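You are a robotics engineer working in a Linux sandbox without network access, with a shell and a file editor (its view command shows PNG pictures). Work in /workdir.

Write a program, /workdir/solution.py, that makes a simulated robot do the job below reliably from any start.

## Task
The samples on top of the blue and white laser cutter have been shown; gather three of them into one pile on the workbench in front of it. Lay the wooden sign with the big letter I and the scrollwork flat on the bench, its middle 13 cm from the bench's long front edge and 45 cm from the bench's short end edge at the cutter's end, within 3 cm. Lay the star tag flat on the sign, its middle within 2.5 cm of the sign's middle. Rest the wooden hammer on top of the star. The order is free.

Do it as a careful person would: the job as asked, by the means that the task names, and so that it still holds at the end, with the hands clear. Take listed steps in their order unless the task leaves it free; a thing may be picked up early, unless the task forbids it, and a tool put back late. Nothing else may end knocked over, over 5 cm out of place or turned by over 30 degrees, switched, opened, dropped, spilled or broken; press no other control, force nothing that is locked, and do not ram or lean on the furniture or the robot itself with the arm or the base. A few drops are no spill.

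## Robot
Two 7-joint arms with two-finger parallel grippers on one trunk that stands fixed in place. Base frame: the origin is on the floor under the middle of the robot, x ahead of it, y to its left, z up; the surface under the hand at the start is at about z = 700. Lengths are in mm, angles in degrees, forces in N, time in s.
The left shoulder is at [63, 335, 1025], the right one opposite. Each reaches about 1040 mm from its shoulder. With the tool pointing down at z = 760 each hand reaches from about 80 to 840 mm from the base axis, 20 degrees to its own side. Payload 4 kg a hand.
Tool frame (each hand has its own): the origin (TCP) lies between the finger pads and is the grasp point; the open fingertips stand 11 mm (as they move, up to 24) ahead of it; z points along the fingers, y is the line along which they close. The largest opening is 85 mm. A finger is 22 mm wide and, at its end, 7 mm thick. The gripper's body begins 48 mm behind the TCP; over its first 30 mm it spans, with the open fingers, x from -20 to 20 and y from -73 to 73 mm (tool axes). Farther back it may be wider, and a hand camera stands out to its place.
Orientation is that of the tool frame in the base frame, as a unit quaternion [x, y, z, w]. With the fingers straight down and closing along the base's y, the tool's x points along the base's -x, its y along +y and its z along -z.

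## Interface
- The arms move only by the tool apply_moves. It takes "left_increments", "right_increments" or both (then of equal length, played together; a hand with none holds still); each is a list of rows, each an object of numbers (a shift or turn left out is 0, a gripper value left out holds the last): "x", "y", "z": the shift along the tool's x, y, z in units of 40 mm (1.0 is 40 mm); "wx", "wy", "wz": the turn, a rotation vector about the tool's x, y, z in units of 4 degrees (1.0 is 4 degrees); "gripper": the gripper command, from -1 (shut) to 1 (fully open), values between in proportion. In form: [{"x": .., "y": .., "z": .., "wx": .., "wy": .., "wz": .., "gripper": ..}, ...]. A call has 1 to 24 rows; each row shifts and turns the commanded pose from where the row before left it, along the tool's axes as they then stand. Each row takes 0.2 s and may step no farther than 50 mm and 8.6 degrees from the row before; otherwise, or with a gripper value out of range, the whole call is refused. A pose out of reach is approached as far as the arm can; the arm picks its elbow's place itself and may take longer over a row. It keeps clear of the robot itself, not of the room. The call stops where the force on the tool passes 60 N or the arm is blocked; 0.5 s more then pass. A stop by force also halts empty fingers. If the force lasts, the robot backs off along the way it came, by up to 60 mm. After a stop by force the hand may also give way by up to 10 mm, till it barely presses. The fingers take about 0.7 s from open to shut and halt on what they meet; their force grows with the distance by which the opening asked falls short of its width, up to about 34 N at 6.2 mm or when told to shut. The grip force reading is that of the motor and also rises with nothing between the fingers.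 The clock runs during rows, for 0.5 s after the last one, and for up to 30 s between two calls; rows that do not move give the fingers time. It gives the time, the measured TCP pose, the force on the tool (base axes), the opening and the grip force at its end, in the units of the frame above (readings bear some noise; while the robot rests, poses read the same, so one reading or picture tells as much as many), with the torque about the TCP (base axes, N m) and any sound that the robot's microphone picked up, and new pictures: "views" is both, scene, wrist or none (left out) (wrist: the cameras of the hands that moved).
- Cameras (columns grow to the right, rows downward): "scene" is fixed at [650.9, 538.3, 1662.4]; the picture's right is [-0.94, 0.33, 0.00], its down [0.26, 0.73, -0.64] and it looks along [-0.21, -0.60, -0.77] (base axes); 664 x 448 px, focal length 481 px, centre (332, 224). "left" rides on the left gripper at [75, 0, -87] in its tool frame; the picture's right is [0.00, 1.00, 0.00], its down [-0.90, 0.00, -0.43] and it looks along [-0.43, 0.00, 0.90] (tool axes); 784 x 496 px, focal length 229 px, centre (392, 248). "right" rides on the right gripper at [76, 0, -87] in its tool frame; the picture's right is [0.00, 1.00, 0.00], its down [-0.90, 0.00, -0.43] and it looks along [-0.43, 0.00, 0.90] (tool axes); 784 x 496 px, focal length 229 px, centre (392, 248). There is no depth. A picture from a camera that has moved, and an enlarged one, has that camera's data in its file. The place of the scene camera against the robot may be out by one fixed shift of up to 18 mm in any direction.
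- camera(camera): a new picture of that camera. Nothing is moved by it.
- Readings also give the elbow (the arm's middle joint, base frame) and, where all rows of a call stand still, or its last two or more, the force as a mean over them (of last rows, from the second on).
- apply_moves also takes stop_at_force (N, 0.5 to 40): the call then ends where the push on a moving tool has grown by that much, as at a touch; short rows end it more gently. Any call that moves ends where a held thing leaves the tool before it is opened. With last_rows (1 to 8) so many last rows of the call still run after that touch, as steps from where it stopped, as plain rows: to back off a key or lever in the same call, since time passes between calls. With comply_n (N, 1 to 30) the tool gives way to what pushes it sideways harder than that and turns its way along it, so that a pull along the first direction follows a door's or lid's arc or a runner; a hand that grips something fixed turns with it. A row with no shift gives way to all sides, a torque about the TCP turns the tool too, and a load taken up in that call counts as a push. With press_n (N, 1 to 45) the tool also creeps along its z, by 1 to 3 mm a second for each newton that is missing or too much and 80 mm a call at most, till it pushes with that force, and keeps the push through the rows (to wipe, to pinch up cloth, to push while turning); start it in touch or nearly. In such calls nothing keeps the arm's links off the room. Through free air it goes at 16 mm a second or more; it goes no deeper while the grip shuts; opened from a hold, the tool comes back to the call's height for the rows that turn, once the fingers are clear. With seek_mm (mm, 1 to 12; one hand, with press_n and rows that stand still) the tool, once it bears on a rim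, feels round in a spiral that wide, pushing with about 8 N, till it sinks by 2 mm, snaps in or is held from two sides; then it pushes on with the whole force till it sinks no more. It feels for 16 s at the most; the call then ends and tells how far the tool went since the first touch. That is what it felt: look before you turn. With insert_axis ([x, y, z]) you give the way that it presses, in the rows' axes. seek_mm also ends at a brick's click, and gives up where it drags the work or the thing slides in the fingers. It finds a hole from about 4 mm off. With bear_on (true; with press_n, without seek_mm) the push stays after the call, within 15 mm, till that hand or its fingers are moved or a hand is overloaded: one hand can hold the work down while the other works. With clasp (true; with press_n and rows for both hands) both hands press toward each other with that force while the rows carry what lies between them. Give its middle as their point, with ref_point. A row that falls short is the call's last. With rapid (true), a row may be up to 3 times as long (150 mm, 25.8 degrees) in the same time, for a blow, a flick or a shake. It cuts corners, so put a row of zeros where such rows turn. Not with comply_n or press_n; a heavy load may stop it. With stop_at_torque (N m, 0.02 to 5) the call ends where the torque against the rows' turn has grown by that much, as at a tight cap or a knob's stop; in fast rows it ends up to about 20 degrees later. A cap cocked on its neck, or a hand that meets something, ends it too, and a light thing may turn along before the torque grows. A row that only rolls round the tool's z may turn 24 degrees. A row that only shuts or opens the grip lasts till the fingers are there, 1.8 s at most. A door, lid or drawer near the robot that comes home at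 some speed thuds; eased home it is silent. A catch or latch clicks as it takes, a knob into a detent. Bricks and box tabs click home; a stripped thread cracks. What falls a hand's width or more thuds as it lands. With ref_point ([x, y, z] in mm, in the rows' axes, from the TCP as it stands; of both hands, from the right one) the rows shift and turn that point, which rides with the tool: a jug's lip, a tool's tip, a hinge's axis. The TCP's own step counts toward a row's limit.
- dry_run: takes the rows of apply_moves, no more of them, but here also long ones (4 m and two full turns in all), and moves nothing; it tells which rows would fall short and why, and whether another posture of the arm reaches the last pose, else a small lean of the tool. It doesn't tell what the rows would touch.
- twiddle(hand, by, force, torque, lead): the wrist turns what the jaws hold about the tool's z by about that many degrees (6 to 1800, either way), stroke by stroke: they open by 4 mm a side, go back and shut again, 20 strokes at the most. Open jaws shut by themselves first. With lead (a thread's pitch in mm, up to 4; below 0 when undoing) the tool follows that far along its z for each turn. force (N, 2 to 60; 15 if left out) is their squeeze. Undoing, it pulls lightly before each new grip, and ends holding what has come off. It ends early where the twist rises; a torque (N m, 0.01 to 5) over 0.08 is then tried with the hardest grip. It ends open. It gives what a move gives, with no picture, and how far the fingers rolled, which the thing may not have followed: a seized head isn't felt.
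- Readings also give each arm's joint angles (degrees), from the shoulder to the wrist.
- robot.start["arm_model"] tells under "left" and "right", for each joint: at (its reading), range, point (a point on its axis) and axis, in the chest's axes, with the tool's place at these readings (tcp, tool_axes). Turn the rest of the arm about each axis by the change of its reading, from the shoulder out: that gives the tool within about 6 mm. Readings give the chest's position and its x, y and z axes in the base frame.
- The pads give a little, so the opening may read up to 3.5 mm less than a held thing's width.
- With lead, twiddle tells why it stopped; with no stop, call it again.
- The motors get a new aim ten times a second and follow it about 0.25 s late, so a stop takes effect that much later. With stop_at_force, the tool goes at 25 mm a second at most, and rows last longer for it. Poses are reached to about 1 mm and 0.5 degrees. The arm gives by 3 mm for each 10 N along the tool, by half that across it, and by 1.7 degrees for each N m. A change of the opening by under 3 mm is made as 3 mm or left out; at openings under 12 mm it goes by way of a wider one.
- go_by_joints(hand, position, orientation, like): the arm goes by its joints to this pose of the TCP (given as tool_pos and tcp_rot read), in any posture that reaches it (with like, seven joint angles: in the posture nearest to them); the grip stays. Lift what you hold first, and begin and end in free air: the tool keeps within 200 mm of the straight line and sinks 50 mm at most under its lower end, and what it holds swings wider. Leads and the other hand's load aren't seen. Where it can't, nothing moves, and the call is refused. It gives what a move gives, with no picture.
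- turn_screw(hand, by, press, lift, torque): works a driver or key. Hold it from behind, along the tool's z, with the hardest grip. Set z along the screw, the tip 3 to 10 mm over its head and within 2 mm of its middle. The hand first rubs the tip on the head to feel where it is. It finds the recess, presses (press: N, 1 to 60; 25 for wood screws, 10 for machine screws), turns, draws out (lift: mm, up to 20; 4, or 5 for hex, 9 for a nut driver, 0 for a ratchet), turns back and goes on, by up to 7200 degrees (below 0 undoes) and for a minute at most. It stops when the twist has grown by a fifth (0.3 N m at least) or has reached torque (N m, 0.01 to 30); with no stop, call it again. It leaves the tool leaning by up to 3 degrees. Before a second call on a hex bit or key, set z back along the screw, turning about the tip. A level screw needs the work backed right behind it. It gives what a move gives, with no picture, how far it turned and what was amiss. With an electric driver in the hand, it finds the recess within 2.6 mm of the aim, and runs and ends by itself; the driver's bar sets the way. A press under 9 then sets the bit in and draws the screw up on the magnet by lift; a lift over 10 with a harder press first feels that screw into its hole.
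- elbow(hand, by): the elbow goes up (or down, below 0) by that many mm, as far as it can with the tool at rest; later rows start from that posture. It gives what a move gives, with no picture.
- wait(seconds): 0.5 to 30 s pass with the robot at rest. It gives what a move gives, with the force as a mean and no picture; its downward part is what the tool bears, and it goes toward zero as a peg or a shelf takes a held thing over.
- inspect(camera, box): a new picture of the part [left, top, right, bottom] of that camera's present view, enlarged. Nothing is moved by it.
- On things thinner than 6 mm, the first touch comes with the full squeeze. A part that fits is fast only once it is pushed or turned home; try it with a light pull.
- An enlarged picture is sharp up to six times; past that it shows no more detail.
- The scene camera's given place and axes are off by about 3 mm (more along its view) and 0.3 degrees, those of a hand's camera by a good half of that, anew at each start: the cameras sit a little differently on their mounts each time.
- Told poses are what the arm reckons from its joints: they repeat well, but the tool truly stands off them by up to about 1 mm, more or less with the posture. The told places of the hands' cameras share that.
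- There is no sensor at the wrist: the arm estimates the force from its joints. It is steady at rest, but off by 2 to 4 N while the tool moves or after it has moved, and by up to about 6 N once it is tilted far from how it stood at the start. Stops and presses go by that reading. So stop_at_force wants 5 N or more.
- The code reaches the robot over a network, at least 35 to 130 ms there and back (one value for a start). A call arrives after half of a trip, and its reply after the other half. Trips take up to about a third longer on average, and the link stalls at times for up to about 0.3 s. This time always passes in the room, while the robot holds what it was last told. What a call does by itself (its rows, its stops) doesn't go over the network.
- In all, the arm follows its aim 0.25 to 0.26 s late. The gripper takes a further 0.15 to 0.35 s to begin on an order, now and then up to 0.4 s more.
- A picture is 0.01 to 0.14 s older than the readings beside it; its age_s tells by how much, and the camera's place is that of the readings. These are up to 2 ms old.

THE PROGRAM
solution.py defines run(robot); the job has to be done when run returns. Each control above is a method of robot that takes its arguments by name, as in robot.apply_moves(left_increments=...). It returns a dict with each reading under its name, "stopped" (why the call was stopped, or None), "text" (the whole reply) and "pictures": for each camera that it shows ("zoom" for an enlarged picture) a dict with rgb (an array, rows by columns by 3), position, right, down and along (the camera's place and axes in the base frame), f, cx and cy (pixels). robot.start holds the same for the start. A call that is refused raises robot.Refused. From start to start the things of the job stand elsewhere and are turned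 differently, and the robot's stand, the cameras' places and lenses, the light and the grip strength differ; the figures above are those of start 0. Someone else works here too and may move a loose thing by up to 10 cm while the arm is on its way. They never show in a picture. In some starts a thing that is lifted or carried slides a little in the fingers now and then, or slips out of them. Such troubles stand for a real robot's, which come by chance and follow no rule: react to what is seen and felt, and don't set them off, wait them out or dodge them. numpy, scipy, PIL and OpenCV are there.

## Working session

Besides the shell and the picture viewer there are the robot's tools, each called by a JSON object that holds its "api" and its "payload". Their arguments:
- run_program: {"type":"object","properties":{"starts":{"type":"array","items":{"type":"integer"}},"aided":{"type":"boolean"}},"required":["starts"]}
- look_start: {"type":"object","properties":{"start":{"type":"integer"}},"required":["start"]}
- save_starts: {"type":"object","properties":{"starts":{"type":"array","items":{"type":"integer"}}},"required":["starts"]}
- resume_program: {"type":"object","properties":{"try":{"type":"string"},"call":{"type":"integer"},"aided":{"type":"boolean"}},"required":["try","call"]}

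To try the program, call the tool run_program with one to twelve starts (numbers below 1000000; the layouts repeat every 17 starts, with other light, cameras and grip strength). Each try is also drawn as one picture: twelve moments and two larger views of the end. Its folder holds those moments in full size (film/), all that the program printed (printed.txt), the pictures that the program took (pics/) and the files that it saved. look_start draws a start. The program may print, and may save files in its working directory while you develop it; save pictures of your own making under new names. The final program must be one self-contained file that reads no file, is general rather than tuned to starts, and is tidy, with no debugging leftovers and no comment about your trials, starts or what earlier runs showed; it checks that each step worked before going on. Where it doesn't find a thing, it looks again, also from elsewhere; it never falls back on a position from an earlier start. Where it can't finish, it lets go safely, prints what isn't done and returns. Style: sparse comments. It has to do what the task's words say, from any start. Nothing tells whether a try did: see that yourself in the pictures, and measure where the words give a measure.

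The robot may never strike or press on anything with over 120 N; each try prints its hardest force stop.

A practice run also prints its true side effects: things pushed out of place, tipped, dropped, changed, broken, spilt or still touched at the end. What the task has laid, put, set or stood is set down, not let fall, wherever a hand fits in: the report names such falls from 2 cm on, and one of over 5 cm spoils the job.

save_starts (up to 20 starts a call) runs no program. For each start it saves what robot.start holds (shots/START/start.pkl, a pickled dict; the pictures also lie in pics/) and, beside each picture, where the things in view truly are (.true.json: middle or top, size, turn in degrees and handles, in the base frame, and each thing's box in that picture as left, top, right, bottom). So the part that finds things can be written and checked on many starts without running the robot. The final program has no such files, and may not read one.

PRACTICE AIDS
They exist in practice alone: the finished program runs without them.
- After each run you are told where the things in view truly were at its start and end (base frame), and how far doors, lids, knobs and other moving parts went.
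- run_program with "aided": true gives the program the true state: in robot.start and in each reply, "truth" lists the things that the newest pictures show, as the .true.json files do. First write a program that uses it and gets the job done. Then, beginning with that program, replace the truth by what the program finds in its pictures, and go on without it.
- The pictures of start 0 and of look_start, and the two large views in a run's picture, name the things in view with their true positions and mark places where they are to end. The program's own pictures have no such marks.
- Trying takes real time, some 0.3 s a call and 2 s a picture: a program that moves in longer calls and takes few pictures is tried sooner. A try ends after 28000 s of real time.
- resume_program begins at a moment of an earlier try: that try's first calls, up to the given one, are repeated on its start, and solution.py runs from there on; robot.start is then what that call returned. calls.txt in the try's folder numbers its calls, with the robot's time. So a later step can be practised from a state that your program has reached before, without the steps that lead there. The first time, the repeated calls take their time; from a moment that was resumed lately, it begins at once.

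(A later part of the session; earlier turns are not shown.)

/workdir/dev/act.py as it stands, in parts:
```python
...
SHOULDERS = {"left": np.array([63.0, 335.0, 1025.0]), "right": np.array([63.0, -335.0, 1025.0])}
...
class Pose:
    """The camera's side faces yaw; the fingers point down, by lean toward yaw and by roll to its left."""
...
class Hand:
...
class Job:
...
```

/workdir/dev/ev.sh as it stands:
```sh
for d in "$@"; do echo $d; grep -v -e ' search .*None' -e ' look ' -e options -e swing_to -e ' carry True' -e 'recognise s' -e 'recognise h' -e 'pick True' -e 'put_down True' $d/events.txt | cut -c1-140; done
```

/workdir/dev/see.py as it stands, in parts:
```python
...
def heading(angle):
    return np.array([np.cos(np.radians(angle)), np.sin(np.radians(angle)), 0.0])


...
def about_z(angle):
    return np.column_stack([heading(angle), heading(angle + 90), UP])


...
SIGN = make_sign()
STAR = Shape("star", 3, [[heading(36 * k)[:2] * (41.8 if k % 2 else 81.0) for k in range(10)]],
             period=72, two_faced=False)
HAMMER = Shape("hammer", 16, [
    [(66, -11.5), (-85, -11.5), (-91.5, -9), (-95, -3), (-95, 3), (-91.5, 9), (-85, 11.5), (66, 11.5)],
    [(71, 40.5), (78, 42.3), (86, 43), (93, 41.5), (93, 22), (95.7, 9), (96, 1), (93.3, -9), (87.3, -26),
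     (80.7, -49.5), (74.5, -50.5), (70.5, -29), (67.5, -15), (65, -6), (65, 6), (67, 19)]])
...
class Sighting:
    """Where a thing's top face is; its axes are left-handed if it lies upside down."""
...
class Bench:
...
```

```bash
cd /workdir && cp dev/final_v4.py solution.py && for d in runs/044_*; do echo $d; grep -v -e ' search .*None' -e ' look ' -e options -e swing_to $d/events.txt | cut -c1-150; done
```

```text
runs/044_start83
  8  20.4 measure_room top 950.0 goal [407.9 148.5 700. ] front 363 bare 238 mounts [array([0.4, 1.3, 2. ]), array([-0.8, -2.4, -1.9])]
  8  20.4 search hammer: hammer [854.2 312.4 965.9] yaw 161.4 f1 q 0.76/0.98 T [858.0, 319.0, 959.0] 162.0 0
  8  20.4 search hammer: hammer [852.9 311.8 966.3] yaw 161.0 f1 q 0.75/1.00 T [858.0, 319.0, 959.0] 162.0 0
  8  20.4 search star: star [ 693.7 -166.7  953.1] yaw -5.2 f1 q 0.74/1.00 T [701.0, -174.0, 951.0] -90.0 0
  8  20.4 search sign: sign [720.1 128.  952.8] yaw 0.1 f1 q 0.75/1.00 T [722.0, 126.0, 951.0] -90.0 0
  8  20.4 search sign: sign [720.  127.4 953.2] yaw 0.0 f1 q 0.59/0.95 T [722.0, 126.0, 951.0] -90.0 0
  9  20.4 plan sign left turn 0 lean 20 roll 0 pickyaw 0 placeyaw 36 target [407.9 148.5 703. ] by -155
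 12  30.0 recognise sign [720.3 127.  952.9] yaw 0.1 f1 q 0.63/0.78 T [722.0, 126.0, 951.0] -90.0 0 d [ 0.1 -1.   0. ]
 19  39.3 pick True p [768.6 127.9 975.9] w 28.8 g 20.6 F [-0.8 -0.3  3.3] off [-0.4  0.   0.9]
 22  46.2   STOP stopped in row 20 (left hand): the held thing left the tool; the commanded pose is now the measured one
 22  46.2 carry False p [460.   21.8 775. ] w 19.6 g 0.3 F [-0.9  0.8 -0.2]
 28  52.4 search sign: sign [430.4 -33.4 703.2] yaw 50.0 f1 q 0.82/1.00 T [432.0, -34.0, 701.0] -40.0 0
 29  52.4 plan sign left turn 0 lean 15 roll 0 pickyaw 50 placeyaw 12 target [407.9 148.5 703. ] by 0
 32  58.1 recognise sign [431.2 -34.5 702.7] yaw 50.0 f1 q 0.78/0.80 T [432.0, -34.0, 701.0] -40.0 0 d [ 0.8 -1.1 -0.5]
 39  67.7 pick True p [463.2   4.  725.4] w 29.1 g 23.5 F [-1.3  0.7  7.6] off [ 0.  -0.9  0.9]
 42  71.9   STOP stopped in row 7 (left hand): the held thing left the tool; the commanded pose is now the measured one
 42  71.9 carry False p [457.9 159.4 737.4] w 18.0 g 0.0 F [-0.9  0.2 -0.5]
 48  78.2 search sign: sign [410.2 113.8 703.4] yaw 19.2 f1 q 0.79/1.00 T [412.0, 114.0, 701.0] -71.0 0
 49  78.2 plan sign left turn 0 lean 15 roll 0 pickyaw 19 placeyaw 12 target [407.9 148.5 703. ] by 0
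 52  83.2 recognise sign [410.6 113.9 702.7] yaw 19.2 f1 q 0.77/0.80 T [412.0, 114.0, 701.0] -71.0 0 d [ 0.4  0.1 -0.7]
 59  93.4 pick True p [458.1 130.9 725.5] w 28.8 g 22.8 F [-2.3  0.6  6.4] off [-0.2 -0.4  0.9]
 62  96.6 carry True p [457.9 159.  736.6] w 28.8 g 22.9 F [-0.3 -1.4 -0.8]
 65 100.2 put_down True p [457.9 160.4 726.5] w 28.8 g 22.8 F [-0.9  1.  -0.5] off [0.5 0.5 1.6]
 71 107.2 recognise sign [408.1 146.9 703.2] yaw 12.4 f1 q 0.80/1.00 T [410.0, 148.0, 701.0] -78.0 0 d [ 0.2 -1.7  0.2]
 74 115.3 plan star right turn 0 lean 30 roll 0 pickyaw -5 placeyaw 96 target [408.1 146.9 706. ] by -186
 77 121.0 recognise star [ 696.7 -171.6  952.8] yaw -5.9 f1 q 0.61/0.95 T [701.0, -174.0, 951.0] -90.0 0 d [ 3.  -4.9 -0.3]
 84 129.1 pick True p [ 680.8 -170.1  966.9] w 80.4 g 17.9 F [0.4 1.5 5.4] off [ 0.9 -0.3  2. ]
 87 136.7   STOP stopped in row 24 (right hand): the held thing left the tool; the commanded pose is now the measured one
 87 136.7 carry False p [448.9 -56.2 830.3] w 72.0 g 0.2 F [1.1 0.7 0.8]
 93 142.4 search star: star [462.4 -69.3 702.8] yaw 24.0 f1 q 0.89/1.00 T [462.0, -63.0, 701.0] 12.0 0
 94 142.4 plan star right turn 288 lean 30 roll 0 pickyaw -48 placeyaw 60 target [408.1 146.9 706. ] by 0
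 98 151.4 recognise star [462.8 -70.5 702.5] yaw 23.9 f1 q 0.86/0.96 T [462.0, -63.0, 701.0] 12.0 0 d [ 0.4 -1.2 -0.3]
105 158.8 pick True p [451.2 -56.7 716.2] w 81.6 g 19.1 F [-2.   2.   8.3] off [-0.3  1.2  1.4]
108 165.0 carry True p [399.1 131.5 737.6] w 80.8 g 16.4 F [2.1 0.9 0.7]
111 169.4 put_down True p [399.6 132.8 720.4] w 80.8 g 16.4 F [-0.3  1.   1.9] off [-0.   0.6  2.3]
117 175.4 recognise star [408.5 144.2 705.6] yaw 131.1 f1 q 0.82/1.00 T [401.0, 143.0, 704.0] 119.0 0 d [ 0.4 -2.7 -0.4]
117 175.4 recognise sign [411.3 147.8 703.8] yaw 12.4 f1 q 0.79/1.00 T [410.0, 148.0, 701.0] -78.0 0 d [3.2 1.  0.6]
121 184.1 plan hammer left turn 180 lean 30 roll 0 pickyaw -19 placeyaw -85 target [409.9 129.2 722. ] by 207
124 189.7 recognise hammer [854.  313.3 966. ] yaw 161.6 f1 q 0.74/1.00 T [858.0, 319.0, 959.0] 162.0 0 d [ 1.2  1.5 -0.3]
131 199.1 pick True p [818.8 325.2 978.5] w 23.2 g 23.6 F [ 0.   2.  -0.9] off [0.  0.2 4.7]
135 208.8 carry True p [406.4 166.2 754.5] w 22.8 g 23.5 F [ 1.   1.2 -2.6]
138 212.3 put_down True p [406.2 165.8 743. ] w 22.8 g 23.7 F [ 0.7 -0.5 -0.6] off [-0.4 -0.5  6.1]
144 219.6 recognise hammer [410.2 126.3 721.9] yaw 94.7 f1 q 0.68/0.93 T [417.0, 125.0, 715.0] 96.0 0 d [ 0.3 -2.9 -0.1]
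144 219.6 recognise star [407.2 145.4 705.2] yaw 131.0 f1 q 0.84/1.00 T [401.0, 143.0, 704.0] 119.0 0 d [-1.3  1.2 -0.4]
144 219.6 recognise sign [410.3 149.7 703.3] yaw 12.4 f1 q 0.77/1.00 T [410.0, 148.0, 701.0] -78.0 0 d [-1.   1.9 -0.5]
runs/044_start86
  8  22.9 measure_room top 950.0 goal [408.4 100.2 700. ] front 361 bare 238 mounts [array([2.2, 1.6, 7.8]), array([ 0.7, -0.2, -0.4])]
  8  22.9 search hammer: hammer [775.1 285.  966.3] yaw -15.3 f1 q 0.80/1.00 T [775.0, 279.0, 959.0] -15.0 0
  8  22.9 search hammer: hammer [775.4 281.5 966.3] yaw -15.0 f1 q 0.78/1.00 T [775.0, 279.0, 959.0] -15.0 0
  8  22.9 search star: star [ 694.5 -219.9  952.8] yaw 65.8 f1 q 0.74/1.00 T [701.0, -224.0, 951.0] -90.0 0
  8  22.9 search sign: sign [768.   49.3 953. ] yaw 0.1 f1 q 0.85/1.00 T [769.0, 49.0, 951.0] -90.0 0
  8  22.9 search sign: sign [768.6  48.2 953. ] yaw 0.2 f1 q 0.83/1.00 T [769.0, 49.0, 951.0] -90.0 0
  9  22.9 plan sign left turn 0 lean 35 roll 0 pickyaw 0 placeyaw 36 target [408.4 100.2 703. ] by -155
 12  32.9 recognise sign [769.9  49.3 953.5] yaw 0.1 f1 q 0.68/0.72 T [769.0, 49.0, 951.0] -90.0 0 d [1.9 0.  0.5]
 19  43.0 pick True p [812.7  49.7 976. ] w 28.1 g 30.8 F [-2.5 -0.7  4.3] off [-0.4 -0.5  1. ]
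 23  52.6 carry True p [442.3 125.6 737.3] w 27.6 g 30.7 F [-0.9  0.3 -0.5]
 26  56.6 put_down True p [443.2 127.4 726.8] w 27.6 g 31.0 F [-1.  -0.3 -0.8] off [0.4 1.2 1.8]
 32  64.0 recognise sign [409.3  98.5 703.7] yaw 37.6 f1 q 0.81/1.00 T [409.0, 99.0, 701.0] -53.0 0 d [ 1.  -1.8  0.7]
 35  70.8 plan star right turn 288 lean 30 roll 0 pickyaw -6 placeyaw 96 target [409.3  98.5 706. ] by -186
 38  78.2 recognise star [ 693.9 -223.8  952.5] yaw 66.2 f1 q 0.63/0.97 T [701.0, -224.0, 951.0] -90.0 0 d [-0.6 -3.9 -0.3]
 45  86.6 pick True p [ 677.8 -222.1  967. ] w 81.6 g 31.1 F [0.5 2.  6.3] off [ 0.7 -0.   2.4]
 49  97.5 carry True p [410.7  81.1 738.5] w 81.6 g 31.0 F [ 0.4  0.8 -0.5]
 52 102.2 put_down True p [411.4  82.  720.5] w 81.6 g 31.6 F [ 0.8  0.7 -2. ] off [0.3 0.4 2.4]
 58 108.8 recognise star [410.2  97.6 705.8] yaw 168.8 f1 q 0.72/1.00 T [410.0, 106.0, 704.0] 13.0 0 d [ 0.9 -0.8 -0.2]
 58 108.8 recognise sign [410.6  97.1 704.4] yaw 37.4 f1 q 0.81/1.00 T [409.0, 99.0, 701.0] -53.0 0 d [ 1.3 -1.4  0.7]
 61 116.3 plan hammer left turn 0 lean 20 roll 0 pickyaw -15 placeyaw -83 target [408.5 112.5 722. ] by 207
 64 122.4 recognise None hammer
 73 132.4 search hammer: hammer [852.1 286.  966.2] yaw -16.1 f1 q 0.77/1.00 T [849.0, 279.0, 959.0] -15.0 0
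 74 132.4 plan hammer left turn 0 lean 30 roll 0 pickyaw -16 placeyaw -83 target [408.5 112.5 722. ] by 207
 77 138.5 recognise hammer [851.  285.3 966.2] yaw -15.7 f1 q 0.60/0.93 T [849.0, 279.0, 959.0] -15.0 0 d [-1.1 -0.7  0. ]
 84 148.9 pick True p [862.9 281.7 979.4] w 23.3 g 40.0 F [-2.7  0.4 -0.6] off [-0.4 -0.2  5. ]
 88 159.0 carry True p [409.1  99.9 753.5] w 23.3 g 40.4 F [-2.2  0.1  0.3]
 91 163.4 put_down True p [410.1 100.1 740.3] w 23.3 g 39.5 F [-1.  -1.1  0.5] off [0.1 0.3 3.4]
 97 172.1 recognise hammer [407.7 116.4 722.9] yaw -83.1 f1 q 0.74/0.82 T [401.0, 114.0, 715.0] -82.0 0 d [-0.8  3.8  0.9]
 97 172.1 recognise star [408.8 100.3 705.4] yaw 168.9 f1 q 0.83/1.00 T [410.0, 106.0, 704.0] 13.0 0 d [-1.4  2.7 -0.4]
 97 172.1 recognise sign [409.4 100.8 703.8] yaw 37.6 f1 q 0.81/0.88 T [409.0, 99.0, 701.0] -53.0 0 d [-1.2  3.7 -0.6]
runs/044_start91
  8  21.2 measure_room top 949.0 goal [358.2 153.7 699. ] front 354 bare 235 mounts [array([1.8, 0.6, 2.4]), array([-1.6, -0.1,  2.9])]
  8  21.2 search hammer: hammer [711.8 311.2 965.3] yaw -46.6 f1 q 0.82/1.00 T [706.0, 308.0, 959.0] -46.0 0
  8  21.2 search hammer: hammer [711.  310.7 964.6] yaw -46.5 f1 q 0.83/1.00 T [706.0, 308.0, 959.0] -46.0 0
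  8  21.2 search star: star [ 645.7 -170.8  952. ] yaw -5.5 f1 q 0.76/1.00 T [651.0, -174.0, 951.0] -90.0 0
  8  21.2 search sign: sign [719.7  97.7 952.2] yaw 0.1 f1 q 0.78/1.00 T [719.0, 99.0, 951.0] -90.0 0
  8  21.2 search sign: sign [720.   97.7 952.3] yaw 0.1 f1 q 0.72/1.00 T [719.0, 99.0, 951.0] -90.0 0
  9  21.2 plan sign left turn 0 lean 25 roll 0 pickyaw 0 placeyaw 60 target [358.2 153.7 702. ] by -155
 12  30.9 recognise sign [720.3  98.3 952.5] yaw 0.1 f1 q 0.68/0.76 T [719.0, 99.0, 951.0] -90.0 0 d [0.6 0.6 0.3]
 19  41.8 pick True p [766.8  99.1 975.2] w 27.6 g 31.1 F [-1.1  2.8  3.6] off [-0.3 -0.1  0.5]
 21  44.1   STOP stopped in row 4 (left hand): the held thing left the tool; the commanded pose is now the measured one
 21  44.1 carry False p [ 766.6  105.3 1012.4] w 16.4 g 0.1 F [-1.   2.1 -0.3]
 27  50.8 search sign: sign [719.1 101.  952.6] yaw 2.0 f1 q 0.70/1.00 T [719.0, 102.0, 951.0] -88.0 0
 28  50.8 plan sign left turn 0 lean 25 roll 0 pickyaw 2 placeyaw 60 target [358.2 153.7 702. ] by -155
 31  56.5 recognise sign [719.9 101.6 952.3] yaw 1.9 f1 q 0.68/0.76 T [719.0, 102.0, 951.0] -88.0 0 d [ 0.8  0.6 -0.3]
 38  67.0 pick True p [767.1 103.7 975.4] w 27.3 g 30.9 F [-1.   2.7  4.5] off [ 0.4 -0.2  0.9]
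 42  76.6 carry True p [381.5 194.9 736.7] w 27.3 g 30.4 F [0.4 1.4 0.6]
 45  80.5 put_down True p [380.9 195.4 726.9] w 27.3 g 30.7 F [-0.8  0.8  1. ] off [-0.   0.8  2.6]
 51  87.8 recognise sign [360.5 149.8 703. ] yaw 62.6 f1 q 0.80/1.00 T [360.0, 150.0, 701.0] -27.0 0 d [ 2.3 -3.9  1. ]
 52  87.8 plan star left turn 288 lean 30 roll 0 pickyaw -78 placeyaw -120 target [360.5 149.8 705. ] by -186
 56  98.9 recognise star [ 644.9 -171.7  951.6] yaw -5.8 f1 q 0.69/0.96 T [651.0, -174.0, 951.0] -90.0 0 d [-0.7 -0.9 -0.4]
 63 108.0 pick True p [ 640.9 -154.9  965.5] w 81.5 g 31.2 F [-2.2  3.1  4.4] off [-0.5  0.2  1.8]
 67 117.7 carry True p [368.5 164.4 736.6] w 81.5 g 31.5 F [-2.4  3.1  0.6]
 70 122.3 put_down True p [368.9 164.5 720. ] w 81.5 g 30.1 F [-2.5  2.6  0.6] off [-0.1  0.   2.9]
 76 129.0 recognise star [360.7 150.  704.7] yaw -47.6 f1 q 0.76/1.00 T [364.0, 144.0, 704.0] -132.0 0 d [ 0.2  0.2 -0.3]
 76 129.0 recognise sign [359.2 150.6 703.1] yaw 62.6 f1 q 0.75/1.00 T [360.0, 150.0, 701.0] -27.0 0 d [-1.4  0.8  0.1]
 77 129.0 plan hammer left turn 0 lean 10 roll 0 pickyaw -46 placeyaw -84 target [359.  164.9 721. ] by 207
 80 137.2 recognise hammer [711.7 312.  964.9] yaw -46.4 f1 q 0.61/1.00 T [706.0, 308.0, 959.0] -46.0 0 d [0.7 1.3 0.3]
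 87 147.2 pick True p [726.7 297.4 976.6] w 23.1 g 32.2 F [-0.6  1.9 -0.8] off [0.7 0.5 4.7]
 90 151.8   STOP stopped in row 8 (left hand): the held thing left the tool; the commanded pose is now the measured one
 90 151.8 carry False p [ 520.5  338.4 1021.4] w 0.0 g 25.8 F [ 1.2  2.3 -1.3]
 96 160.0 search hammer: hammer [330.3 125.7 715.2] yaw -135.0 f-1 q 0.71/0.80 T [340.0, 127.0, 712.0] -135.0 178
 97 160.0 plan hammer left turn 0 lean 0 roll -6 pickyaw -135 placeyaw 0 target [ 358.5 -186.3  715. ] by 0
100 168.1 recognise hammer [333.6 132.  715.2] yaw -134.7 f-1 q 0.60/1.00 T [340.0, 127.0, 712.0] -135.0 178 d [3.3 6.3 0. ]
107 177.4 pick True p [318.5 111.6 734. ] w 23.1 g 31.5 F [-2.   1.5  1.4] off [ 0.7 -0.9 10.1]
110 184.5 carry True p [ 381.9 -187.   750.5] w 23.1 g 31.8 F [ 0.   2.8 -1. ]
113 189.0 put_down True p [ 383.1 -185.5  730. ] w 23.1 g 31.6 F [-1.9  2.  -0.7] off [-0.4  0.8  2.7]
119 197.5 recognise hammer [ 357.4 -186.4  715.7] yaw 0.2 f-1 q 0.84/1.00 T [357.0, -180.0, 708.0] 0.0 179 d [-1.1 -0.2  0.7]
119 197.5 turn_over p [ 308.9 -100.7  826.9] w 85.0 g 0.0 F [-0.1  1.4 -1. ]
126 214.1 recognise hammer [ 358.  -186.   715.5] yaw -0.0 f-1 q 0.77/0.93 T [357.0, -180.0, 708.0] 0.0 179 d [ 0.5  0.5 -0.2]
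133 223.9 pick True p [ 439.2 -236.2  726.7] w 24.5 g 31.5 F [1.  1.1 1.1] off [ 0.3 -0.2  5. ]
137 233.4 turn_over p [439.4 -76.2 834.6] w 85.0 g 0.1 F [ 1.1 -0.1 -3. ]
140 237.9 search hammer: hammer [373.3 -89.6 715.4] yaw 3.4 f1 q 0.77/1.00 T [374.0, -96.0, 709.0] 4.0 0
141 237.9 plan hammer right turn 0 lean 0 roll 0 pickyaw 3 placeyaw 60 target [353.3 137.  721. ] by 0
144 246.0 recognise hammer [371.  -89.1 715. ] yaw 3.3 f1 q 0.69/1.00 T [374.0, -96.0, 709.0] 4.0 0 d [-2.3  0.5 -0.3]
151 256.5 pick True p [396.  -87.6 724.7] w 23.1 g 32.0 F [ 0.3  1.1 -0.2] off [0.1 0.  4.2]
154 261.4 carry True p [363.6 157.6 749.8] w 23.1 g 31.7 F [ 0.   0.2 -1. ]
157 265.8 put_down True p [365.1 159.1 735.6] w 23.1 g 31.8 F [ 0.2  0.  -1.6] off [-0.5  0.4  2.3]
163 273.2 recognise hammer [351.9 136.1 721.3] yaw 60.1 f1 q 0.68/0.84 T [360.0, 135.0, 715.0] 61.0 0 d [-1.4 -0.8  0.3]
163 273.2 recognise star [358.2 147.9 704.3] yaw -47.8 f1 q 0.84/1.00 T [363.0, 144.0, 704.0] -132.0 0 d [-2.5 -2.1 -0.4]
163 273.2 recognise sign [357.1 148.  702.4] yaw 62.2 f1 q 0.75/1.00 T [358.0, 150.0, 701.0] -28.0 0 d [-2.1 -2.5 -0.7]
```

View /workdir/runs/044_start91/film.png

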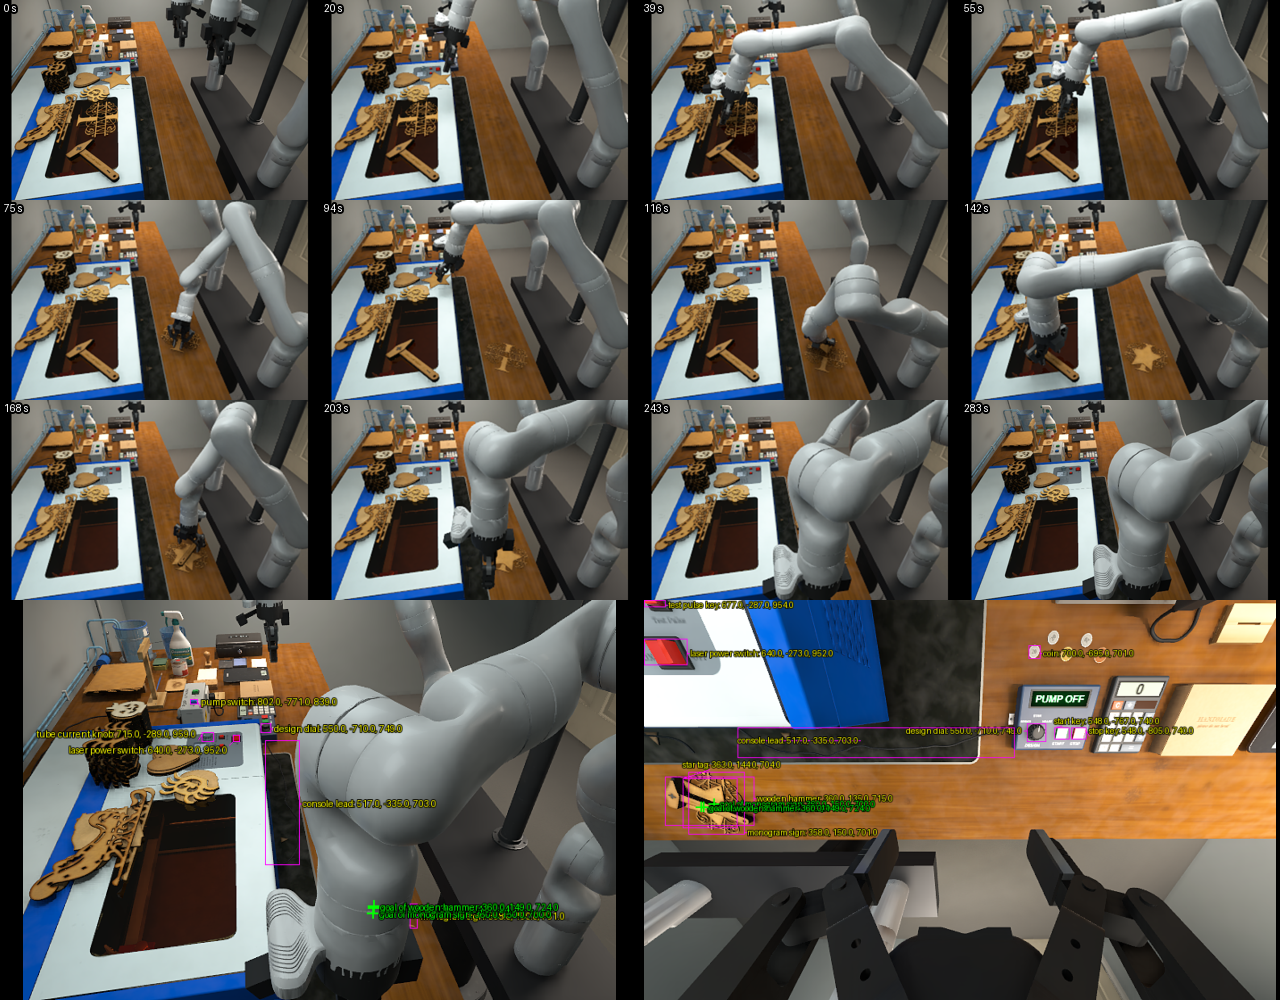

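```bash
cd /workdir && cat runs/044_start91/printed.txt; sed -n '/^8[6-9] /p;/^9[0-3] /p;/^13[2-8] /p;/^15[4-9] /p' runs/044_start91/trace.txt | cut -c1-200; echo; grep -H "left the tool" runs/*/events.txt | wc -l; for f in runs/*/events.txt; do grep -h -B3 "carry False" $f | grep -e 'pick True' -e 'carry False' | awk -v f=$f '{print f, $0}' | cut -c6-110; done | grep "carry False" 
```

```text
The pile is complete.
86 145.8 l p[726.5, 297.0, 977.1] q[ -7  50 -18  45   8  80  41] w50.4 g0.0 F[-1.6, 1.4, 0.0] 
87 147.2 l p[726.7, 297.4, 976.6] q[ -7  50 -18  44   7  80  42] w23.1 g32.2 F[-0.6, 1.9, -0.8] 
88 148.1 l p[724.3, 298.2, 977.8] q[ -7  50 -18  45   7  79  42] w23.1 g31.4 F[-1.5, 1.9, 0.6] 
89 149.7 l p[723.0, 297.8, 1021.2] q[ -6  49 -18  38   7  87  42] w23.1 g31.6 F[-0.5, 1.5, -1.6] 
90 151.8 l p[520.5, 338.4, 1021.4] q[-28  23 -29  86   2  70  74] w0.0 g25.8 F[1.2, 2.3, -1.3] stopped in row 8 (left hand): the held thing left the tool; the commanded pose is now the 
91 153.4 l p[520.0, 338.2, 1021.5] q[-28  23 -29  86   2  70  75] w50.4 g0.1 F[0.9, 1.8, -1.6] 
92 154.7 l p[519.9, 338.6, 1051.1] q[-28  22 -30  82   1  75  74] w50.4 g0.0 F[-1.3, 0.5, -0.4] 
93 156.1 l p[519.9, 338.6, 1051.1] q[-28  22 -30  82   1  75  74] w85.0 g0.2 F[-1.4, 0.6, -0.3] 
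132 222.5 r p[439.6, -236.3, 726.7] q[-48  72 -36 110 -24  34 140] w50.4 g0.0 F[1.3, 0.0, 0.4] 
133 223.9 r p[439.2, -236.2, 726.7] q[-48  72 -36 110 -24  34 140] w24.5 g31.5 F[1.0, 1.1, 1.1] 
134 229.4 r p[438.6, -90.1, 802.2] q[64 65 25 69 11 86 41] w24.5 g31.5 F[0.8, -0.4, -3.1] 
135 230.6 r p[438.7, -75.9, 793.9] q[64 75 26 57 12 98 41] w24.5 g32.3 F[0.8, -1.1, -3.3] 
136 232.2 r p[438.8, -76.3, 793.7] q[64 75 26 57 12 98 41] w85.0 g0.1 F[1.0, -1.1, -1.4] 
137 233.4 r p[439.4, -76.2, 834.6] q[ 65  71  28  58  13 100  43] w85.0 g0.1 F[1.1, -0.1, -3.0] 
154 261.4 r p[363.6, 157.6, 749.8] q[ 64  54  11  78 -12  48  11] w23.1 g31.7 F[0.0, 0.2, -1.0] 
155 262.3 r p[366.8, 159.2, 750.8] q[ 64  54  11  78 -12  48  11] w23.1 g31.4 F[-1.2, 0.8, -1.4] 
156 264.9 r p[364.9, 159.1, 734.9] q[ 64  56  11  78 -12  47  11] w23.1 g32.3 F[-0.2, -0.6, -0.3] stopped in row 10 (right hand): the force on the tool changed by as much as was asked; the
157 265.8 r p[365.1, 159.1, 735.6] q[ 64  56  11  78 -12  48  11] w23.1 g31.8 F[0.2, 0.0, -1.6] 
158 267.2 r p[365.2, 159.2, 735.8] q[ 64  56  11  78 -12  48  11] w50.0 g0.1 F[0.2, 0.0, -0.9] 
159 268.5 r p[364.9, 158.5, 766.4] q[ 64  53  11  77 -12  51  11] w50.0 g0.1 F[-0.2, 0.1, -0.4] 

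67
010_start19/events.txt  21  39.2 carry False p [ 716.8    6.  1013.4] w 20.4 g 0.1 F [ 0.9  0.7 -0.9]
012_start19/events.txt  48  96.9 carry False p [ 512.7 -166.9 1016.1] w 70.8 g 0.1 F [ 0.9  0.  -1.6]
014_start25/events.txt  47  92.9 carry False p [360.1  77.  771.5] w 71.2 g 0.1 F [1.3 0.7 0.5]
014_start25/events.txt  92 158.8 carry False p [425.3  92.9 937.3] w 0.0 g 18.0 F [ 0.5 -0.5  1.4]
014_start26/events.txt  46  88.0 carry False p [ 671.6 -225.5 1013.6] w 73.5 g 0.0 F [ 0.7 -1.  -0.5]
014_start28/events.txt  22  51.9 carry False p [336.2 192.  743.6] w 20.0 g 0.0 F [ 0.5 -1.6  2.4]
014_start3/events.txt  45  83.7 carry False p [ 585.4 -158.7 1014.3] w 70.8 g 0.0 F [ 0.9 -0.7 -1.6]
017_start35/events.txt  22  48.3 carry False p [ 706.4   79.4 1025.9] w 20.4 g 0.0 F [1.1 0.5 0.9]
017_start35/events.txt  42  79.1 carry False p [452.9 113.8 759.9] w 19.6 g 0.0 F [0.  1.6 2.3]
017_start35/events.txt  69 117.9 carry False p [ 454.  -116.1  778.2] w 19.6 g 0.5 F [0.6 2.3 0.5]
017_start37/events.txt  22  48.0 carry False p [ 604.7  140.  1024.9] w 19.6 g 0.1 F [-0.8  0.1  1.3]
017_start37/events.txt  43  80.0 carry False p [ 656.6  122.4 1015.3] w 19.6 g 0.1 F [-1.4  0.8 -1. ]
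017_start37/events.txt  63 107.8 carry False p [386.2 177.5 837.1] w 19.6 g 0.1 F [-0.2  1.   0.2]
017_start37/events.txt  82 131.4 carry False p [371.7 141.1 775. ] w 19.6 g 0.1 F [-1.  -1.   1.4]
017_start37/events.txt 126 192.8 carry False p [313.4 131.7 735.1] w 73.2 g 0.1 F [-3.3  0.9  3. ]
017_start46/events.txt  69 122.8 carry False p [ 769.5  284.5 1022. ] w 0.0 g 33.9 F [-0.2  2.4 -0.1]
017_start46/events.txt  89 148.1 carry False p [ 670.1  234.  1025.5] w 0.0 g 34.6 F [3.1 0.2 3.6]
018_start10/events.txt  20  43.7 carry False p [767.8 105.8 979.5] w 19.1 g 0.1 F [ 1.4 -1.1  1. ]
018_start10/events.txt  40  70.7 carry False p [ 664.8  136.7 1024.4] w 20.5 g 0.0 F [ 2.6 -2.6  4.1]
018_start10/events.txt  84 137.1 carry False p [ 577.4  -80.  1013.5] w 74.2 g 0.0 F [ 0.7  1.7 -0.2]
018_start12/events.txt  76 135.1 carry False p [ 679.1  310.  1024.7] w 0.0 g 28.3 F [ 1.1 -0.1 -0.9]
020_start35/events.txt  81 149.3 carry False p [412.6 266.5 751.4] w 0.0 g 31.0 F [-0.5  3.1 -0.2]
020_start46/events.txt  22  47.2 carry False p [ 463.9  -29.7 1024.8] w 19.1 g 0.0 F [1.2 1.7 2.5]
020_start46/events.txt  67 116.4 carry False p [324.9 103.7 731.5] w 73.6 g 0.1 F [0.8 1.  0.6]
020_start46/events.txt  87 138.8 carry False p [324.5 105.2 732.1] w 81.7 g 0.3 F [3.9 0.3 2.4]
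020_start48/events.txt  22  48.1 carry False p [ 679.8  -32.5 1025.5] w 18.0 g 0.0 F [-3.2  1.8  2.2]
020_start49/events.txt  21  44.8 carry False p [766.3 134.  996.9] w 17.2 g 0.1 F [ 0.6  1.  -1.2]
020_start51/events.txt  22  46.2 carry False p [ 673.3   28.6 1026. ] w 19.6 g 0.0 F [ 3.8 -1.7 -0.6]
020_start51/events.txt  41  72.1 carry False p [ 735.    43.9 1030.2] w 20.5 g 0.0 F [1.9 0.2 0.3]
021_start41/events.txt  22  50.7 carry False p [400.6  -9.7 737.7] w 16.8 g 0.1 F [-0.8 -1.4  0.2]
021_start56/events.txt 145 239.5 carry False p [355.8  70.7 744.5] w 73.9 g 0.0 F [-0.2 -0.4 -1. ]
021_start56/events.txt 213 317.2 carry False p [ 373.  -237.5  750.5] w 0.0 g 26.9 F [-1.7  1.   0.8]
022_start48/events.txt  21  45.1 carry False p [ 811.     7.3 1025.7] w 16.8 g 0.0 F [-2.8  4.3 -1.9]
022_start48/events.txt  41  74.8 carry False p [467.8 -78.8 841.9] w 19.2 g 0.1 F [-3.1  0.3  0.3]
022_start48/events.txt  61 101.3 carry False p [466.1 -19.1 739.3] w 19.6 g 0.2 F [-0.8  2.2 -0.3]
022_start48/events.txt  81 128.5 carry False p [462.9  10.1 739.2] w 19.6 g 0.1 F [-3.   2.1  1.5]
024_start65/events.txt  21  44.6 carry False p [ 810.6    6.6 1025.8] w 19.9 g 0.0 F [ 0.3 -0.9  0.9]
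024_start65/events.txt  41  73.9 carry False p [494.7 -80.  938.9] w 19.7 g 0.2 F [0.9 0.7 1. ]
024_start65/events.txt  86 140.2 carry False p [ 579.  -210.3 1015.8] w 74.9 g 0.1 F [-1.1 -1.2  0.6]
024_start65/events.txt 138 206.4 carry False p [398.  151.6 734.4] w 73.9 g 0.0 F [-1.1 -0.7  0.1]
032_start59/events.txt  90 158.4 carry False p [362.8  37.8 735.9] w 74.9 g 0.1 F [ 0.1  0.5 -0.3]
038_start0/events.txt 118 203.4 carry False p [ 388.7 -333.6  755.9] w 0.0 g 19.2 F [-0.7 -0.7  0.7]
038_start12/events.txt  29  54.9 carry False p [ 517.8  200.6 1025.7] w 19.2 g 0.1 F [ 0.7 -0.1  0.9]
038_start9/events.txt  48  90.0 carry False p [ 439.7 -107.1  813.5] w 72.5 g 0.0 F [0.6 0.3 0.8]
038_start9/events.txt  92 153.2 carry False p [ 689.8  203.6 1022.9] w 0.0 g 19.5 F [ 1.4 -0.4  0.3]
039_start12/events.txt  73 186.9 carry False p [287.1 258.1 736.7] w 17.7 g 0.1 F [-0.5 -0.7 -0.3]
041_start4/events.txt 130 236.7 carry False p [425.9 308.8 739.7] w 75.6 g 1.9 F [ 0.8  1.8 -1.3]
041_start4/events.txt 149 260.5 carry False p [418.4 324.1 739.7] w 82.0 g 0.2 F [-0.1  0.   1.4]
041_start4/events.txt 169 286.3 carry False p [378.6 152.5 739.9] w 74.4 g 0.1 F [-0.5  2.4 -0.8]
041_start9/events.txt 280 432.4 carry False p [433.8 -59.  753. ] w 0.0 g 20.2 F [0.  0.1 0.1]
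041_start9/events.txt 299 457.4 carry False p [ 437.6 -119.4  754.1] w 0.0 g 19.7 F [ 0.2 -0.4  0.6]
043_start92/events.txt  23  50.9 carry False p [398.1 113.3 736.6] w 16.8 g 0.1 F [ 0.7 -1.9  0.3]
043_start92/events.txt  42  74.7 carry False p [388.   59.6 737.4] w 25.2 g 1.1 F [ 1.  -0.9 -2. ]
044_start83/events.txt  22  46.2 carry False p [460.   21.8 775. ] w 19.6 g 0.3 F [-0.9  0.8 -0.2]
044_start83/events.txt  42  71.9 carry False p [457.9 159.4 737.4] w 18.0 g 0.0 F [-0.9  0.2 -0.5]
044_start83/events.txt  87 136.7 carry False p [448.9 -56.2 830.3] w 72.0 g 0.2 F [1.1 0.7 0.8]
044_start91/events.txt  21  44.1 carry False p [ 766.6  105.3 1012.4] w 16.4 g 0.1 F [-1.   2.1 -0.3]
044_start91/events.txt  90 151.8 carry False p [ 520.5  338.4 1021.4] w 0.0 g 25.8 F [ 1.2  2.3 -1.3]
```

```bash
cd /workdir && cat dev/res12.py; cat dev/flip.py; sed -n 105,125p runs/044_start91/calls.txt
```

```text
def _setup(j):
    j.top = 951.0
    j.bench = Bench(np.array([179.7, 548.2, 701.0]), heading(0), heading(-90), 346.0, 235.0)
    j.lost_at[SIGN] = j.hands[0].pose.tcp
    return []
Job.measure_room = _setup
def _init(h, robot, side):
    h.robot, h.side, h.reply, h.shoulder = robot, side, robot.start, SHOULDERS[side]
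    h.rest = Pose(np.array([515.0, np.sign(h.shoulder[1]) * 545, 1080.0]), 0.0)
    h.mount_error = np.array([0.5, 0.4, 1.4] if side == 'left' else [1.1, -0.1, 2.7])
Hand.__init__ = _init
# practice only: turn the face-up hammer over once on purpose, so that it has to be turned back
def _needs(j, shape):
    if shape is not HAMMER or j.turnings >= 9: return False
    if j.known[shape].face < 0: j.flipped = True
    return j.known[shape].face < 0 or not getattr(j, 'flipped', False)
Job.needs_turning = _needs
105 175.3 s apply_moves
106 176.2 s apply_moves
107 177.4 s apply_moves
108 178.4 s apply_moves
109 179.5 s apply_moves
110 184.5 s apply_moves
111 185.3 s apply_moves
112 188.2 s apply_moves
113 189.0 s apply_moves
114 190.5 s apply_moves
115 191.7 s apply_moves
116 193.2 s apply_moves
117 193.3 s dry_run
118 196.4 s apply_moves
119 197.5 s apply_moves
120 203.1 s apply_moves
121 204.3 s apply_moves
122 205.7 s go_by_joints
123 205.8 s dry_run
124 211.2 s apply_moves
125 213.0 s apply_moves
```

```bash
cd /workdir && cat > dev/res91.py <<'EOF'
# practice only: go on with the hammer lying aside, without turning it
def _setup(j):
    j.top = 949.0
    j.bench = Bench(np.array([228.2, 603.7, 699.0]), heading(0), heading(-90), 354.0, 235.0)
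    j.known[SIGN] = Sighting(SIGN, np.array([359.2, 150.6, 703.1]), about_z(62.6))
    j.known[STAR] = Sighting(STAR, np.array([360.7, 150., 704.7]), about_z(-47.6))
    j.set_down |= {SIGN, STAR}
    j.lost_at[HAMMER] = np.array([357., -186, 700])
    return []
Job.measure_room = _setup
def _init(h, robot, side):
    h.robot, h.side, h.reply, h.shoulder = robot, side, robot.start, SHOULDERS[side]
    h.rest = Pose(np.array([515.0, np.sign(h.shoulder[1]) * 545, 1080.0]), 0.0)
    h.mount_error = np.array([1.8, 0.6, 2.4] if side == 'left' else [-1.6, -0.1, 2.9]); h.mount_quality = 1
Hand.__init__ = _init
EOF
cat dev/see.py dev/act.py dev/res91.py dev/wrap.py > solution.py; python3 -B -c "import solution"; grep -n "^11[5-9] " runs/044_start91/trace.txt | cut -c1-120
```

```text
104:115 191.7 l p[383.0, -186.0, 760.4] q[ 62  57   8  69  -8  55 -53] w50.0 g0.0 F[-2.3, 1.4, -0.4] 
105:116 193.2 l p[383.1, -186.2, 760.4] q[ 62  57   8  69  -8  55 -53] w85.0 g0.0 F[-2.1, 1.4, 0.0] 
106:118 196.4 l p[309.1, -100.6, 826.7] q[ 54  35  -8 105   9  31  -8] w85.0 g0.0 F[-0.9, 1.4, -1.1] 
107:119 197.5 l p[308.9, -100.7, 826.9] q[ 54  35  -8 105   9  31  -8] w85.0 g0.0 F[-0.1, 1.4, -1.0] 
```

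{"api": "resume_program", "payload": {"try": "044_start91", "call": 140, "aided": true}}

```text
start 91: the program ran to its end; ended at 298 s after 32 calls; force stops 0; side effects: hammer was dropped, not set down; picture: runs/045_start91/film.png
truly, at the start (base frame, mm): monogram sign middle [719.0, 99.0, 951.0], turned -90.0 degrees; bench front top [360.0, -570.0, 700.0], turned -90.0 degrees; star tag middle [651.0, -174.0, 951.0], turned -90.0 degrees; wooden hammer middle [706.0, 308.0, 959.0], turned -46.0 degrees; laser power switch middle [640.0, -273.0, 952.0], turned to 11.0 degrees (shut -11.0, open 11.0); beam ready key middle [677.0, -239.0, 954.0], slid to -0.0 (shut 0.0, open 3.0); pumpkin tag middle [740.0, -75.0, 951.0], turned -90.0 degrees; spider cutout middle [748.0, -59.0, 957.0], turned -36.0 degrees; spider cutout middle [747.0, -63.0, 954.0], turned -38.0 degrees
truly, at the end (base frame, mm): monogram sign middle [358.0, 150.0, 701.0], turned -28.0 degrees; bench front top [360.0, -570.0, 700.0], turned -90.0 degrees; star tag middle [363.0, 143.0, 704.0], turned -132.0 degrees; wooden hammer middle [345.0, 144.0, 715.0], turned -11.0 degrees; laser power switch middle [640.0, -273.0, 952.0], turned to 11.0 degrees (shut -11.0, open 11.0); test pulse key middle [677.0, -287.0, 954.0], slid to -0.0 (shut 0.0, open 3.0); tube current knob middle [715.0, -289.0, 959.0], turned to 81.0 degrees (shut 0.0, open 270.0); design dial middle [550.0, -710.0, 749.0], turned to 50.0 degrees (shut 0.0, open 100.0); start key middle [548.0, -767.0, 740.0], slid to -0.0 (shut 0.0, open 3.0); stop key middle [548.0, -805.0, 740.0], slid to -0.0 (shut 0.0, open 3.0); console lead middle [517.0, -335.0, 703.0]; pump switch middle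 [802.0, -771.0, 839.0], turned to -11.0 degrees (shut -11.0, open 11.0); coin middle [700.0, -695.0, 701.0], turned -90.0 degrees
truly, parts that move: laser power switch turns from -11 (shut) to 11 (open) degrees: 11 at the start, 11 to 11 on the way, 11 at the end; beam ready key slides from 0 (shut) to 3 (open) mm: -0 at the start, -0 to -0 on the way, -0 at the end; tube current knob turns from 0 (shut) to 270 (open) degrees: 81 at the start, 81 to 81 on the way, 81 at the end; design dial turns from 0 (shut) to 100 (open) degrees: 50 at the start, 50 to 50 on the way, 50 at the end; start key slides from 0 (shut) to 3 (open) mm: -0 at the start, -0 to -0 on the way, -0 at the end; stop key slides from 0 (shut) to 3 (open) mm: -0 at the start, -0 to -0 on the way, -0 at the end; pump switch turns from -11 (shut) to 11 (open) degrees: -11 at the start, -11 to -11 on the way, -11 at the end; laser lid turns from 0 (shut) to 100 (open) degrees: -0 at the start, -0 to -0 on the way, -0 at the end
The pile is complete.
```

{"api": "resume_program", "payload": {"try": "044_start91", "call": 119, "aided": true}}

```text
start 91: the program ran to its end; ended at 246 s after 29 calls; force stops 0; side effects: hammer tipped; hammer was dropped, not set down; picture: runs/046_start91/film.png
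truly, at the start (base frame, mm): monogram sign middle [719.0, 99.0, 951.0], turned -90.0 degrees; bench front top [360.0, -570.0, 700.0], turned -90.0 degrees; star tag middle [651.0, -174.0, 951.0], turned -90.0 degrees; wooden hammer middle [706.0, 308.0, 959.0], turned -46.0 degrees; laser power switch middle [640.0, -273.0, 952.0], turned to 11.0 degrees (shut -11.0, open 11.0); beam ready key middle [677.0, -239.0, 954.0], slid to -0.0 (shut 0.0, open 3.0); pumpkin tag middle [740.0, -75.0, 951.0], turned -90.0 degrees; spider cutout middle [748.0, -59.0, 957.0], turned -36.0 degrees; spider cutout middle [747.0, -63.0, 954.0], turned -38.0 degrees
truly, at the end (base frame, mm): monogram sign middle [358.0, 150.0, 701.0], turned -28.0 degrees; bench front top [360.0, -570.0, 700.0], turned -90.0 degrees; star tag middle [363.0, 143.0, 704.0], turned -132.0 degrees; wooden hammer middle [349.0, 160.0, 713.0], turned -12.0 degrees; laser power switch middle [640.0, -273.0, 952.0], turned to 11.0 degrees (shut -11.0, open 11.0); test pulse key middle [677.0, -287.0, 954.0], slid to -0.0 (shut 0.0, open 3.0); tube current knob middle [715.0, -289.0, 959.0], turned to 81.0 degrees (shut 0.0, open 270.0); design dial middle [550.0, -710.0, 749.0], turned to 50.0 degrees (shut 0.0, open 100.0); start key middle [548.0, -767.0, 740.0], slid to -0.0 (shut 0.0, open 3.0); stop key middle [548.0, -805.0, 740.0], slid to -0.0 (shut 0.0, open 3.0); console lead middle [517.0, -335.0, 703.0]; pump switch middle [802.0, -771.0, 839.0], turned to -11.0 degrees (shut -11.0, open 11.0); coin middle [700.0, -695.0, 701.0], turned -90.0 degrees
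truly, parts that move: laser power switch turns from -11 (shut) to 11 (open) degrees: 11 at the start, 11 to 11 on the way, 11 at the end; beam ready key slides from 0 (shut) to 3 (open) mm: -0 at the start, -0 to -0 on the way, -0 at the end; tube current knob turns from 0 (shut) to 270 (open) degrees: 81 at the start, 81 to 81 on the way, 81 at the end; design dial turns from 0 (shut) to 100 (open) degrees: 50 at the start, 50 to 50 on the way, 50 at the end; start key slides from 0 (shut) to 3 (open) mm: -0 at the start, -0 to -0 on the way, -0 at the end; stop key slides from 0 (shut) to 3 (open) mm: -0 at the start, -0 to -0 on the way, -0 at the end; pump switch turns from -11 (shut) to 11 (open) degrees: -11 at the start, -11 to -11 on the way, -11 at the end; laser lid turns from 0 (shut) to 100 (open) degrees: -0 at the start, -0 to -0 on the way, -0 at the end
The pile is complete.
```

```bash
cd /workdir && cp dev/final_v4.py solution.py; sh dev/ev.sh runs/046_start91
```

```text
runs/046_start91
  0 197.5 measure_room top 949.0 goal [358.2 153.7 699. ] front 354 bare 235 mounts [array([1.8, 0.6, 2.4]), array([-1.6, -0.1,  2.9])]
  3 199.7 search hammer: hammer [ 357.3 -186.4  715.4] yaw 0.2 f-1 q 0.88/1.00 T [357.0, -180.0, 708.0] 0.0 179
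  4 199.7 plan hammer left turn 0 lean 0 roll 0 pickyaw 0 placeyaw -12 target [346. 153. 721.] by 0
```

```bash
cd /workdir && cat dev/see.py dev/act.py > solution.py && python3 -B -c "import solution" && awk 'length>120' solution.py | wc -l && cp solution.py dev/final_v5.py && md5sum solution.py
```

```text
0
503a2c67d74b900da6437bd77f801ee2  solution.py
```

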